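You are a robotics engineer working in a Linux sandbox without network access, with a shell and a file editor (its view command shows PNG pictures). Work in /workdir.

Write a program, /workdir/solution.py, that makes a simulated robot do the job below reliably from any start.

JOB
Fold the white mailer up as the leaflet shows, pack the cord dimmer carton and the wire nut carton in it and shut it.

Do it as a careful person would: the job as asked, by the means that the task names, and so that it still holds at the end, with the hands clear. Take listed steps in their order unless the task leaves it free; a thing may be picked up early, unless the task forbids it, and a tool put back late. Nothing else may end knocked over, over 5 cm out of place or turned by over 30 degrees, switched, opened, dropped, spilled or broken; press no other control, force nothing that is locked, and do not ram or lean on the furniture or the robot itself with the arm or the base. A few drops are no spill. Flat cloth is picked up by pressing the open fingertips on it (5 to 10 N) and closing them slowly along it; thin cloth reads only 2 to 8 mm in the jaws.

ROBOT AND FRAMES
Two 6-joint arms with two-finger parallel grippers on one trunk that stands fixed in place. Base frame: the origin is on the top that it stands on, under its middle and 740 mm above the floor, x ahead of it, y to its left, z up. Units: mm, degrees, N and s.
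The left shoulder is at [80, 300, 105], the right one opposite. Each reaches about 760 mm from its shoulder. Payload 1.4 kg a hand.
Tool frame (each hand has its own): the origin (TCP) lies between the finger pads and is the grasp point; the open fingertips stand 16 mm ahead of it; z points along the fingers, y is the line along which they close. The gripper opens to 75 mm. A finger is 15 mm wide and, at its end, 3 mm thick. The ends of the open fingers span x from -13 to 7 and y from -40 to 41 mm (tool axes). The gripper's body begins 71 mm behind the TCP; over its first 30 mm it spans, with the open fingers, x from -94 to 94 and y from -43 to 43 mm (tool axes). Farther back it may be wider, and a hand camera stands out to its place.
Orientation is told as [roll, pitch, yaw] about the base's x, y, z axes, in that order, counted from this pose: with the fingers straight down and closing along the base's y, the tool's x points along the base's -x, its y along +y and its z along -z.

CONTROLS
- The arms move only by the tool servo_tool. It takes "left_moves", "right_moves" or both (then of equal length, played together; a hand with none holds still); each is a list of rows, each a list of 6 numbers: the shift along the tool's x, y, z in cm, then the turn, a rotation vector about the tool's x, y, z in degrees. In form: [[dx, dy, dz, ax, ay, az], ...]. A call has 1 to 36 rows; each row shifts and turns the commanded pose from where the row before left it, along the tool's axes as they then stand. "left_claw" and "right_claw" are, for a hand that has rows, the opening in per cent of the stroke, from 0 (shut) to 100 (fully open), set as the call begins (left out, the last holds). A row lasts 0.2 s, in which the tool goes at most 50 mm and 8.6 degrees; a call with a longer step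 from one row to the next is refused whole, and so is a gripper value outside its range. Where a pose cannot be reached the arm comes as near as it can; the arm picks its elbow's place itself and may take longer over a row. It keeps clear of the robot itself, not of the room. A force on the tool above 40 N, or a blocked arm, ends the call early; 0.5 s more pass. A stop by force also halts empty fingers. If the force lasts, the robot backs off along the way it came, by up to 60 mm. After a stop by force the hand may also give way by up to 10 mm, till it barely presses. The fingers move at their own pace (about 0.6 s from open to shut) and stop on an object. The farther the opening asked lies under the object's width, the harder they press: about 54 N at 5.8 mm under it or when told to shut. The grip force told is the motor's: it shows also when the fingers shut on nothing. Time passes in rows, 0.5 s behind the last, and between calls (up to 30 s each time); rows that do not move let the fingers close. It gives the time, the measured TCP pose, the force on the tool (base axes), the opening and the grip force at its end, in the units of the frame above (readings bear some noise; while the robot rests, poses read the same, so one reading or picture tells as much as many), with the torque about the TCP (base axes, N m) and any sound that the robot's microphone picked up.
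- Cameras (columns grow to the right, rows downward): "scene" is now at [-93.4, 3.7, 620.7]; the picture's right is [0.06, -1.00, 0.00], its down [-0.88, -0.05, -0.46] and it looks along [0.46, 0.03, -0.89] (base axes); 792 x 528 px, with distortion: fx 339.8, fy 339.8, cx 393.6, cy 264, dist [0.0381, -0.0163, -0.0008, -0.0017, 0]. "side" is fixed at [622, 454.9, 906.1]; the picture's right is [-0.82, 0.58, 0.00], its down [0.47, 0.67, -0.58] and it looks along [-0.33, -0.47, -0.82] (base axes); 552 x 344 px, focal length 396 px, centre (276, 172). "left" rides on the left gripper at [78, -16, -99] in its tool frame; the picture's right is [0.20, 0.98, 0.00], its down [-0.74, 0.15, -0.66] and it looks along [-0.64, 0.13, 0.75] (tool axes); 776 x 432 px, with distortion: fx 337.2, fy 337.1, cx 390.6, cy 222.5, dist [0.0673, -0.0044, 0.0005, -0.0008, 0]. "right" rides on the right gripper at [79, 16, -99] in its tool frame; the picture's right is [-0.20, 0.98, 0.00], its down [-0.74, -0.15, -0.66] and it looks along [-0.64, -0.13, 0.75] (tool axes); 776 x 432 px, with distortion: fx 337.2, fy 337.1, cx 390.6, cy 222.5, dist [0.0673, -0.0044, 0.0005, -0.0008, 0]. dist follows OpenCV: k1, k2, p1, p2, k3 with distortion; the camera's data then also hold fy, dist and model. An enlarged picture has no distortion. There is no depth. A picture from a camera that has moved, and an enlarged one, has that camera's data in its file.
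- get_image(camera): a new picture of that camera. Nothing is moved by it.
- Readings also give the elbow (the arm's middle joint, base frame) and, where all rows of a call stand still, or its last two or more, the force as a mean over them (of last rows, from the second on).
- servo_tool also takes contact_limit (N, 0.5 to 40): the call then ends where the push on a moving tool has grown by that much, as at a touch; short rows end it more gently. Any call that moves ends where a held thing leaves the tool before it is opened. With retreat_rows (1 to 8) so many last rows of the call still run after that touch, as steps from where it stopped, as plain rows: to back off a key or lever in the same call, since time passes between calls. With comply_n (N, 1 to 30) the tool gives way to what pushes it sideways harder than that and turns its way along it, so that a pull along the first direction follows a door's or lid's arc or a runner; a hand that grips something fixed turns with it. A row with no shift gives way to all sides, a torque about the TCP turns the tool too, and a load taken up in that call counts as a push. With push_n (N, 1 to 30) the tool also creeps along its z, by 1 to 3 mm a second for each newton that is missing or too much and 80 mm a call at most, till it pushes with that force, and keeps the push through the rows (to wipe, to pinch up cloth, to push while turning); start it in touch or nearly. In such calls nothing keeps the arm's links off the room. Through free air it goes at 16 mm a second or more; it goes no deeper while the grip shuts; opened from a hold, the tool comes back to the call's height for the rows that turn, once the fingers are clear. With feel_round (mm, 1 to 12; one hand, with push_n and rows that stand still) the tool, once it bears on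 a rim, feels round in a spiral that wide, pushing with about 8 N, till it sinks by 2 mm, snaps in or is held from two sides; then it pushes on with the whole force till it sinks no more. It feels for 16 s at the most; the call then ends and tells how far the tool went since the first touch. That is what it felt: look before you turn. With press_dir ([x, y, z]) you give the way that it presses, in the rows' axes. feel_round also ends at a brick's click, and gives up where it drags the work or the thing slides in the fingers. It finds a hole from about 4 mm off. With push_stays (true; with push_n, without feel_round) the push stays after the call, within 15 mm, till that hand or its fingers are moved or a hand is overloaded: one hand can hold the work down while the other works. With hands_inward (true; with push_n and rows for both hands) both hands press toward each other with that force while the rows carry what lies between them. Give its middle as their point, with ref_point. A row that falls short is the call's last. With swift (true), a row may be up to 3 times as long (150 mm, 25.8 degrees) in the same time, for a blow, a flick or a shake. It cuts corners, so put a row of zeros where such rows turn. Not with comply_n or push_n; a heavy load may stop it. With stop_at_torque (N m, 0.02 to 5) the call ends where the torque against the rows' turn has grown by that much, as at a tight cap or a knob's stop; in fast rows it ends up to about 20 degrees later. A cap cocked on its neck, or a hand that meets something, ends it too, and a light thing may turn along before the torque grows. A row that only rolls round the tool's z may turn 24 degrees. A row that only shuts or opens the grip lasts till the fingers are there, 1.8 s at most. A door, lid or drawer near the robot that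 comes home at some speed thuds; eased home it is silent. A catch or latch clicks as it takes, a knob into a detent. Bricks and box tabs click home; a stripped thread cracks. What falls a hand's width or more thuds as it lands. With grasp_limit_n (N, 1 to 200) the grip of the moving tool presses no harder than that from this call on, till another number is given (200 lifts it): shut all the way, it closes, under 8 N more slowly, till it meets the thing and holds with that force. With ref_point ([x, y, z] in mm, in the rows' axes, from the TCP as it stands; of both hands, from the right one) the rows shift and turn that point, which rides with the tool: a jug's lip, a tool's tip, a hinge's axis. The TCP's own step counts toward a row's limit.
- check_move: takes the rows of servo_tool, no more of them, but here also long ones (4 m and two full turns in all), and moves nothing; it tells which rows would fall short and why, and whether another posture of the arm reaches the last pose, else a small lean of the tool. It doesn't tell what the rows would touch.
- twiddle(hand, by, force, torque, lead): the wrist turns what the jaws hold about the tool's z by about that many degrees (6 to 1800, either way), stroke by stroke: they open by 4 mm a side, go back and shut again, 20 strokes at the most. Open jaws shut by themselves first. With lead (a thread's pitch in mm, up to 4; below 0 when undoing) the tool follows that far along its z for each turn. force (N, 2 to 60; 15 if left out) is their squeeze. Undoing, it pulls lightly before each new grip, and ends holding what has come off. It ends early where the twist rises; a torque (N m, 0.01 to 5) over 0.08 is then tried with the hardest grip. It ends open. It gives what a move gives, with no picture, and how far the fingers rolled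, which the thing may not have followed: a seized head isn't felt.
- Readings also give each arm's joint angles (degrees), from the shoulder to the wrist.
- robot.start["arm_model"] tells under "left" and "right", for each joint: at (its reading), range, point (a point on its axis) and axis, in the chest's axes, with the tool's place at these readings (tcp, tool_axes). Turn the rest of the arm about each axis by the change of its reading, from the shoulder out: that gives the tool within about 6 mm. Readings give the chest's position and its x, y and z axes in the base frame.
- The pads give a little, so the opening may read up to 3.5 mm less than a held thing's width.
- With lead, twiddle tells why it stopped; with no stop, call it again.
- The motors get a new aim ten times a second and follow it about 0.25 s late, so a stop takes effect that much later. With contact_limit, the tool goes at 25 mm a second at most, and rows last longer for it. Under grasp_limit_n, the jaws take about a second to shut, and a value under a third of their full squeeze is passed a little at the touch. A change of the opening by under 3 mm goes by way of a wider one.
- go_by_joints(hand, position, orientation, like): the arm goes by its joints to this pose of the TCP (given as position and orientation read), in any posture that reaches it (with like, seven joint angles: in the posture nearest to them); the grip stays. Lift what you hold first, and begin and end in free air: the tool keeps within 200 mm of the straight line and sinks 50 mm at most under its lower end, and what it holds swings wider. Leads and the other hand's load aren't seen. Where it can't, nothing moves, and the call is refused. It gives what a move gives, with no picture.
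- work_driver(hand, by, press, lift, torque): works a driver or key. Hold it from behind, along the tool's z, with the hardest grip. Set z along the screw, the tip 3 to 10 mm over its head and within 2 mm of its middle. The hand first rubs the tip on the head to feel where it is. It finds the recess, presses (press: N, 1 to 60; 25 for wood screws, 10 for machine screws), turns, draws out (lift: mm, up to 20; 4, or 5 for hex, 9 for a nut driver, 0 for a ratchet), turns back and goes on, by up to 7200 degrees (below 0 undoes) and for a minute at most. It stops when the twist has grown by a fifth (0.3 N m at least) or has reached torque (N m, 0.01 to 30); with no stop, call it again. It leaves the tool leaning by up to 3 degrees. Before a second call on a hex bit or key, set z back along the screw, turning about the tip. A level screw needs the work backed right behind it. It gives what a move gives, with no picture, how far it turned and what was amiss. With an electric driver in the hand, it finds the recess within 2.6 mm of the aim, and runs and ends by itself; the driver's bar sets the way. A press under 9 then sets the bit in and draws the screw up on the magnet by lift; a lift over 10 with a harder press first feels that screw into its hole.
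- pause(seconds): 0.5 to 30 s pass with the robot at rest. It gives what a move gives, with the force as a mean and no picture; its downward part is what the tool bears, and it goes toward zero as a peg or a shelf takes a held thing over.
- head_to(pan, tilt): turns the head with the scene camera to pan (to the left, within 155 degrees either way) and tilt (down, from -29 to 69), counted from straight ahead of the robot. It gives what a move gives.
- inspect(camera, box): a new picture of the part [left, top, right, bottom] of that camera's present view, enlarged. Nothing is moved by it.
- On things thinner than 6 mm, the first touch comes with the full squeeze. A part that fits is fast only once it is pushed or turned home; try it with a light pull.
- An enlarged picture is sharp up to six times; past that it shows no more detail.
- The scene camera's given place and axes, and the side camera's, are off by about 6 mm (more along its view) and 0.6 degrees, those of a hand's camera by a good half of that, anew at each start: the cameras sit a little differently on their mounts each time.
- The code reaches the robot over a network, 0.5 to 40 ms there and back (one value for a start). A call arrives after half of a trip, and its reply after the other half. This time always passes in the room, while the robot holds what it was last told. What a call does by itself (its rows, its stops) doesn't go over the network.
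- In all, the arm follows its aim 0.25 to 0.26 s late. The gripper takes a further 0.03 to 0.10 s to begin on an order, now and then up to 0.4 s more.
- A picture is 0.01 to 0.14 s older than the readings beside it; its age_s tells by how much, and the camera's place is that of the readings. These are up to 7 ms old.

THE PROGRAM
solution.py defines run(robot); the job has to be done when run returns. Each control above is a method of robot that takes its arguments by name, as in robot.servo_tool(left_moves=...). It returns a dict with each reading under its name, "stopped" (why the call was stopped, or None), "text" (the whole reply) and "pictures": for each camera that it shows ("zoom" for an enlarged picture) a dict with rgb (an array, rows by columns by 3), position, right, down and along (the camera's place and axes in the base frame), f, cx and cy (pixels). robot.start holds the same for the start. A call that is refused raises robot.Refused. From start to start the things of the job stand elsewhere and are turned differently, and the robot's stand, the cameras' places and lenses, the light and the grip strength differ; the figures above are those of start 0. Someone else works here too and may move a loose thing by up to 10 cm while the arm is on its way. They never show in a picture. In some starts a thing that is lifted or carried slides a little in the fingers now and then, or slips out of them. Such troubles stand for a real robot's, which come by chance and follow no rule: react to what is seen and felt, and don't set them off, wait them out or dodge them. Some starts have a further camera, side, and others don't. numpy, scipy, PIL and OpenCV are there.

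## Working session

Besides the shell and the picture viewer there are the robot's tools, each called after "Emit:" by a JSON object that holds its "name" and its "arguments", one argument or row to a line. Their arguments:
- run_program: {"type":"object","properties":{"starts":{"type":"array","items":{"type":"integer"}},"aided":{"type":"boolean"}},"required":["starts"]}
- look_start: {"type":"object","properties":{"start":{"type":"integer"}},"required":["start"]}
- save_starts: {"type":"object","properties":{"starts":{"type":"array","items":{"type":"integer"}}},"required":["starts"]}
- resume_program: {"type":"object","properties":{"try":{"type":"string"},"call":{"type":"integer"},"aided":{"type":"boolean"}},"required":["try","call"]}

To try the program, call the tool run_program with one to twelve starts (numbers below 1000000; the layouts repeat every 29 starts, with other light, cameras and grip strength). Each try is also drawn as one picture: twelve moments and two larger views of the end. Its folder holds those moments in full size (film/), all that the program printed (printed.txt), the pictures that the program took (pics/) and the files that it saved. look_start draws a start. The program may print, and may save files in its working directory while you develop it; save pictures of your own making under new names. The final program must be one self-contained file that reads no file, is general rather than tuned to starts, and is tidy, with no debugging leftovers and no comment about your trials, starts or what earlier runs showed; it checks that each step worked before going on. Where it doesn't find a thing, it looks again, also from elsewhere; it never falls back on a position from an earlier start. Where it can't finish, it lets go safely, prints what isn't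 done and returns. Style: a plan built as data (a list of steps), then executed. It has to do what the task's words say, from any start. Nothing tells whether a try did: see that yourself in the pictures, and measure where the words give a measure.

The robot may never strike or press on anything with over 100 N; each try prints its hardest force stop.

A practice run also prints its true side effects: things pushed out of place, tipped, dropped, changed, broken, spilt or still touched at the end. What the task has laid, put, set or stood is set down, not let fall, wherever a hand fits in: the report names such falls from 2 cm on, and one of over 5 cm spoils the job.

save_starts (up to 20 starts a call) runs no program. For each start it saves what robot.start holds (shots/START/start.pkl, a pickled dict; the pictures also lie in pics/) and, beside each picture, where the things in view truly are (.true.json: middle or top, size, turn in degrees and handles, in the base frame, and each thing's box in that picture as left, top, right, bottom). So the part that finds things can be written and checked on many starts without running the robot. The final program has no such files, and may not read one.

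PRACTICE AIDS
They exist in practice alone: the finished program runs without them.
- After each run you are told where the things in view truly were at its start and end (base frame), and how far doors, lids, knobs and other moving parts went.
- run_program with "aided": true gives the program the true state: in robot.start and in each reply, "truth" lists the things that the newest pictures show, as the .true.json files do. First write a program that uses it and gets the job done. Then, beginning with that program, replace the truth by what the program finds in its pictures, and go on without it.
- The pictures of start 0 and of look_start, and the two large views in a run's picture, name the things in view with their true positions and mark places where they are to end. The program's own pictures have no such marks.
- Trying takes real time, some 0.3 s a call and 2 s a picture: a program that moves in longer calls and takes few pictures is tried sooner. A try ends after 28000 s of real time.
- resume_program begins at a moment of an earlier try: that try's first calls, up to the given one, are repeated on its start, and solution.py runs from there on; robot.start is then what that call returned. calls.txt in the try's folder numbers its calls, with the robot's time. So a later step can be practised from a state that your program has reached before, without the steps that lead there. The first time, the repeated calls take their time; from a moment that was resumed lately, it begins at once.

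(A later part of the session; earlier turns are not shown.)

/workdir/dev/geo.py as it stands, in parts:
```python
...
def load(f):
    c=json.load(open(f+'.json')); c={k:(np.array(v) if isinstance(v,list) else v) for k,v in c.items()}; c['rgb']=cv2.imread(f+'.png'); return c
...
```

View /workdir/pics/t.png

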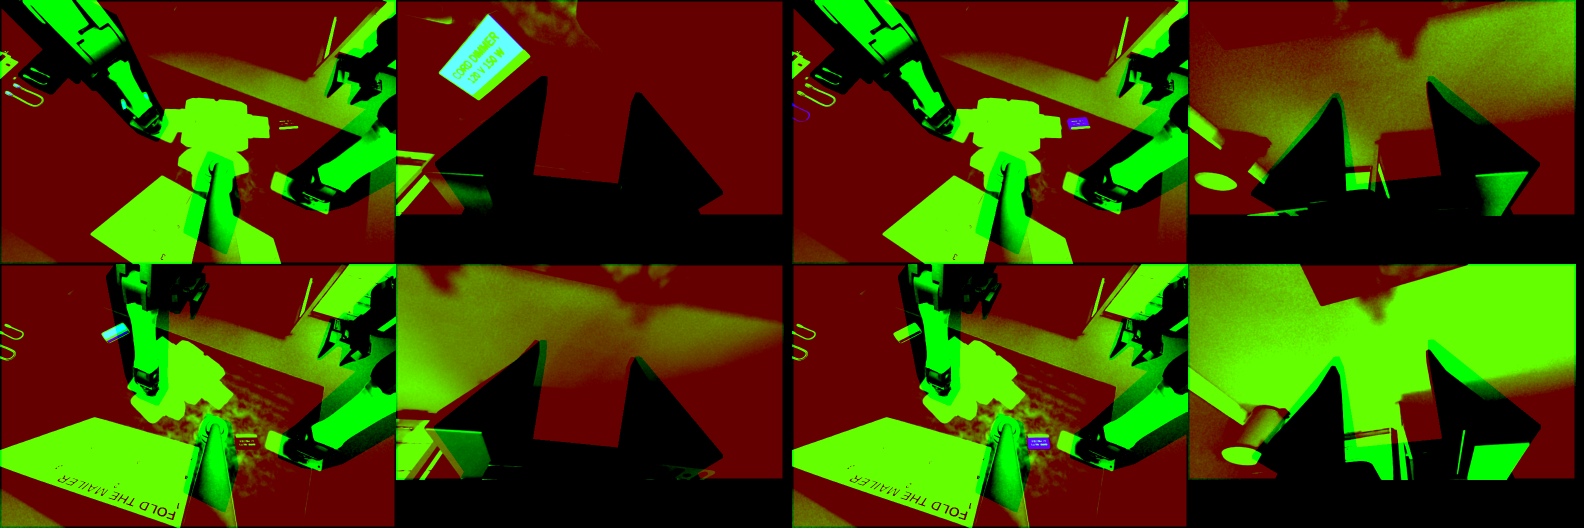

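```bash
cd /workdir && python3 - <<'E'
import pickle
D=pickle.load(open('runs/015_start1/cal.pkl','rb'))
print(D[0][1].keys()); print(D[0][2].keys())
E
cat dev/e7.py | head -40; ls runs/060_start1/pics | head -20; git -C /workdir status 2>&1 | head -2
```

```text
dict_keys(['stopped', 'text', 't', 'left_position', 'left_orientation', 'left_ft_force', 'left_moment', 'left_width', 'left_grasp_force', 'left_joint angles', 'left_elbow', 'right_position', 'right_orientation', 'right_ft_force', 'right_moment', 'right_width', 'right_grasp_force', 'right_joint angles', 'right_elbow', "left joints allow a turn about the tool's z of", "right joints allow a turn about the tool's z of", 'chest position', 'chest axes', 'head pan, tilt', 'truth', 'pictures'])
dict_keys(['position', 'right', 'down', 'along', 'f', 'cx', 'cy', 'fy', 'dist', 'model', 'age_s', 'rgb'])
def hand_points(w=75):
    pts = []
    for s in (-1, 1):
        y = w / 2
        pts += [(7, s*y, 16), (-4, s*y, 16), (7, s*(y+26), -60), (-96, s*(y+26), -58), (-96, s*43, -90), (7, s*43, -90), (94, s*30, -90), (94, s*30, -120)]
    return np.array(pts, float)
def lowest(T, w=75): return (hand_points(w) @ T[2, :3] + T[2, 3]).min()
def jpath(h, A, B):
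    q0, q1 = joints_for(h, A), joints_for(h, B)
    for n in range(2, 90):
        p = [chain(h, q0 + (q1 - q0) * s)[-1] for s in np.linspace(0, 1, n)]
        if all(gap(a, c)[0] < 40 and gap(a, c)[1] < 8 for a, c in zip(p, p[1:])): return p[1:]
def run(robot):
    b = Bot(robot); M = b.mailer(); rng = np.random.default_rng(1); out = []
    park = {h: hand(np.eye(4), [300, 420 * SIDE[h], 110], [-1, -0.4 * SIDE[h], 0]) for h in SIDE}
    b.play({h: jpath(h, b.cmd[h], park[h]) for h in SIDE})
    robot.head_to(pan=0, tilt=62)
    p = robot.get_image(camera='scene'); out.append(('scene', b.r, p['pictures']['scene'], p['truth']))
    p = robot.inspect(camera='scene', box=[240, 140, 580, 400]); out.append(('scene', b.r, p['pictures']['zoom'], p['truth']))
    for h in SIDE:
        s = SIDE[h]; n = 0
        p = robot.inspect(camera=h, box=[260, 120, 540, 240]); out.append((h + 'tips', b.r, p['pictures']['zoom'], None))
        while n < 22:
            a = np.radians(rng.uniform(-100, 100))
            T = hand(M, [rng.uniform(-120, 100), s * rng.uniform(-30, 150), rng.uniform(35, 110)], [np.sin(a), s * np.cos(a), 0], (rng.uniform(-40, 25), s * rng.uniform(-10, 50)))
            if margin(h, T) < 5: continue
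            c = T @ [78, 0, -99, 1]; d = T[:3, :3] @ [-0.64, 0, 0.75]
            if d[2] > -0.4: continue
            hit = np.linalg.inv(M) @ np.r_[c[:3] - d * c[2] / d[2], 1]
            if not (-170 < hit[0] < 70 and abs(hit[1]) < 130): continue
            path = jpath(h, b.cmd[h], T)
            if min(lowest(P) for P in path) < 28 or min((hand_points() @ P[0, :3] + P[0, 3]).min() for P in path) < 90: continue
            b.play({h: path + [T]}); n += 1
            p = robot.get_image(camera=h); out.append((h, b.r, p['pictures'][h], None))
        b.go(h, up(b.cmd[h], 0))
        path = jpath(h, b.cmd[h], park[h]); b.play({h: path})
    pickle.dump(out, open('cal.pkl', 'wb'))
122_scene.json
122_scene.png
135_scene.json
135_scene.png
154_scene.json
154_scene.png
177_scene.json
177_scene.png
180_scene.json
180_scene.png
208_scene.json
208_scene.png
236_scene.json
236_scene.png
237_scene.json
237_scene.png
238_zoom.json
238_zoom.png
239_side.json
239_side.png
bash: line 213: git: command not found
```

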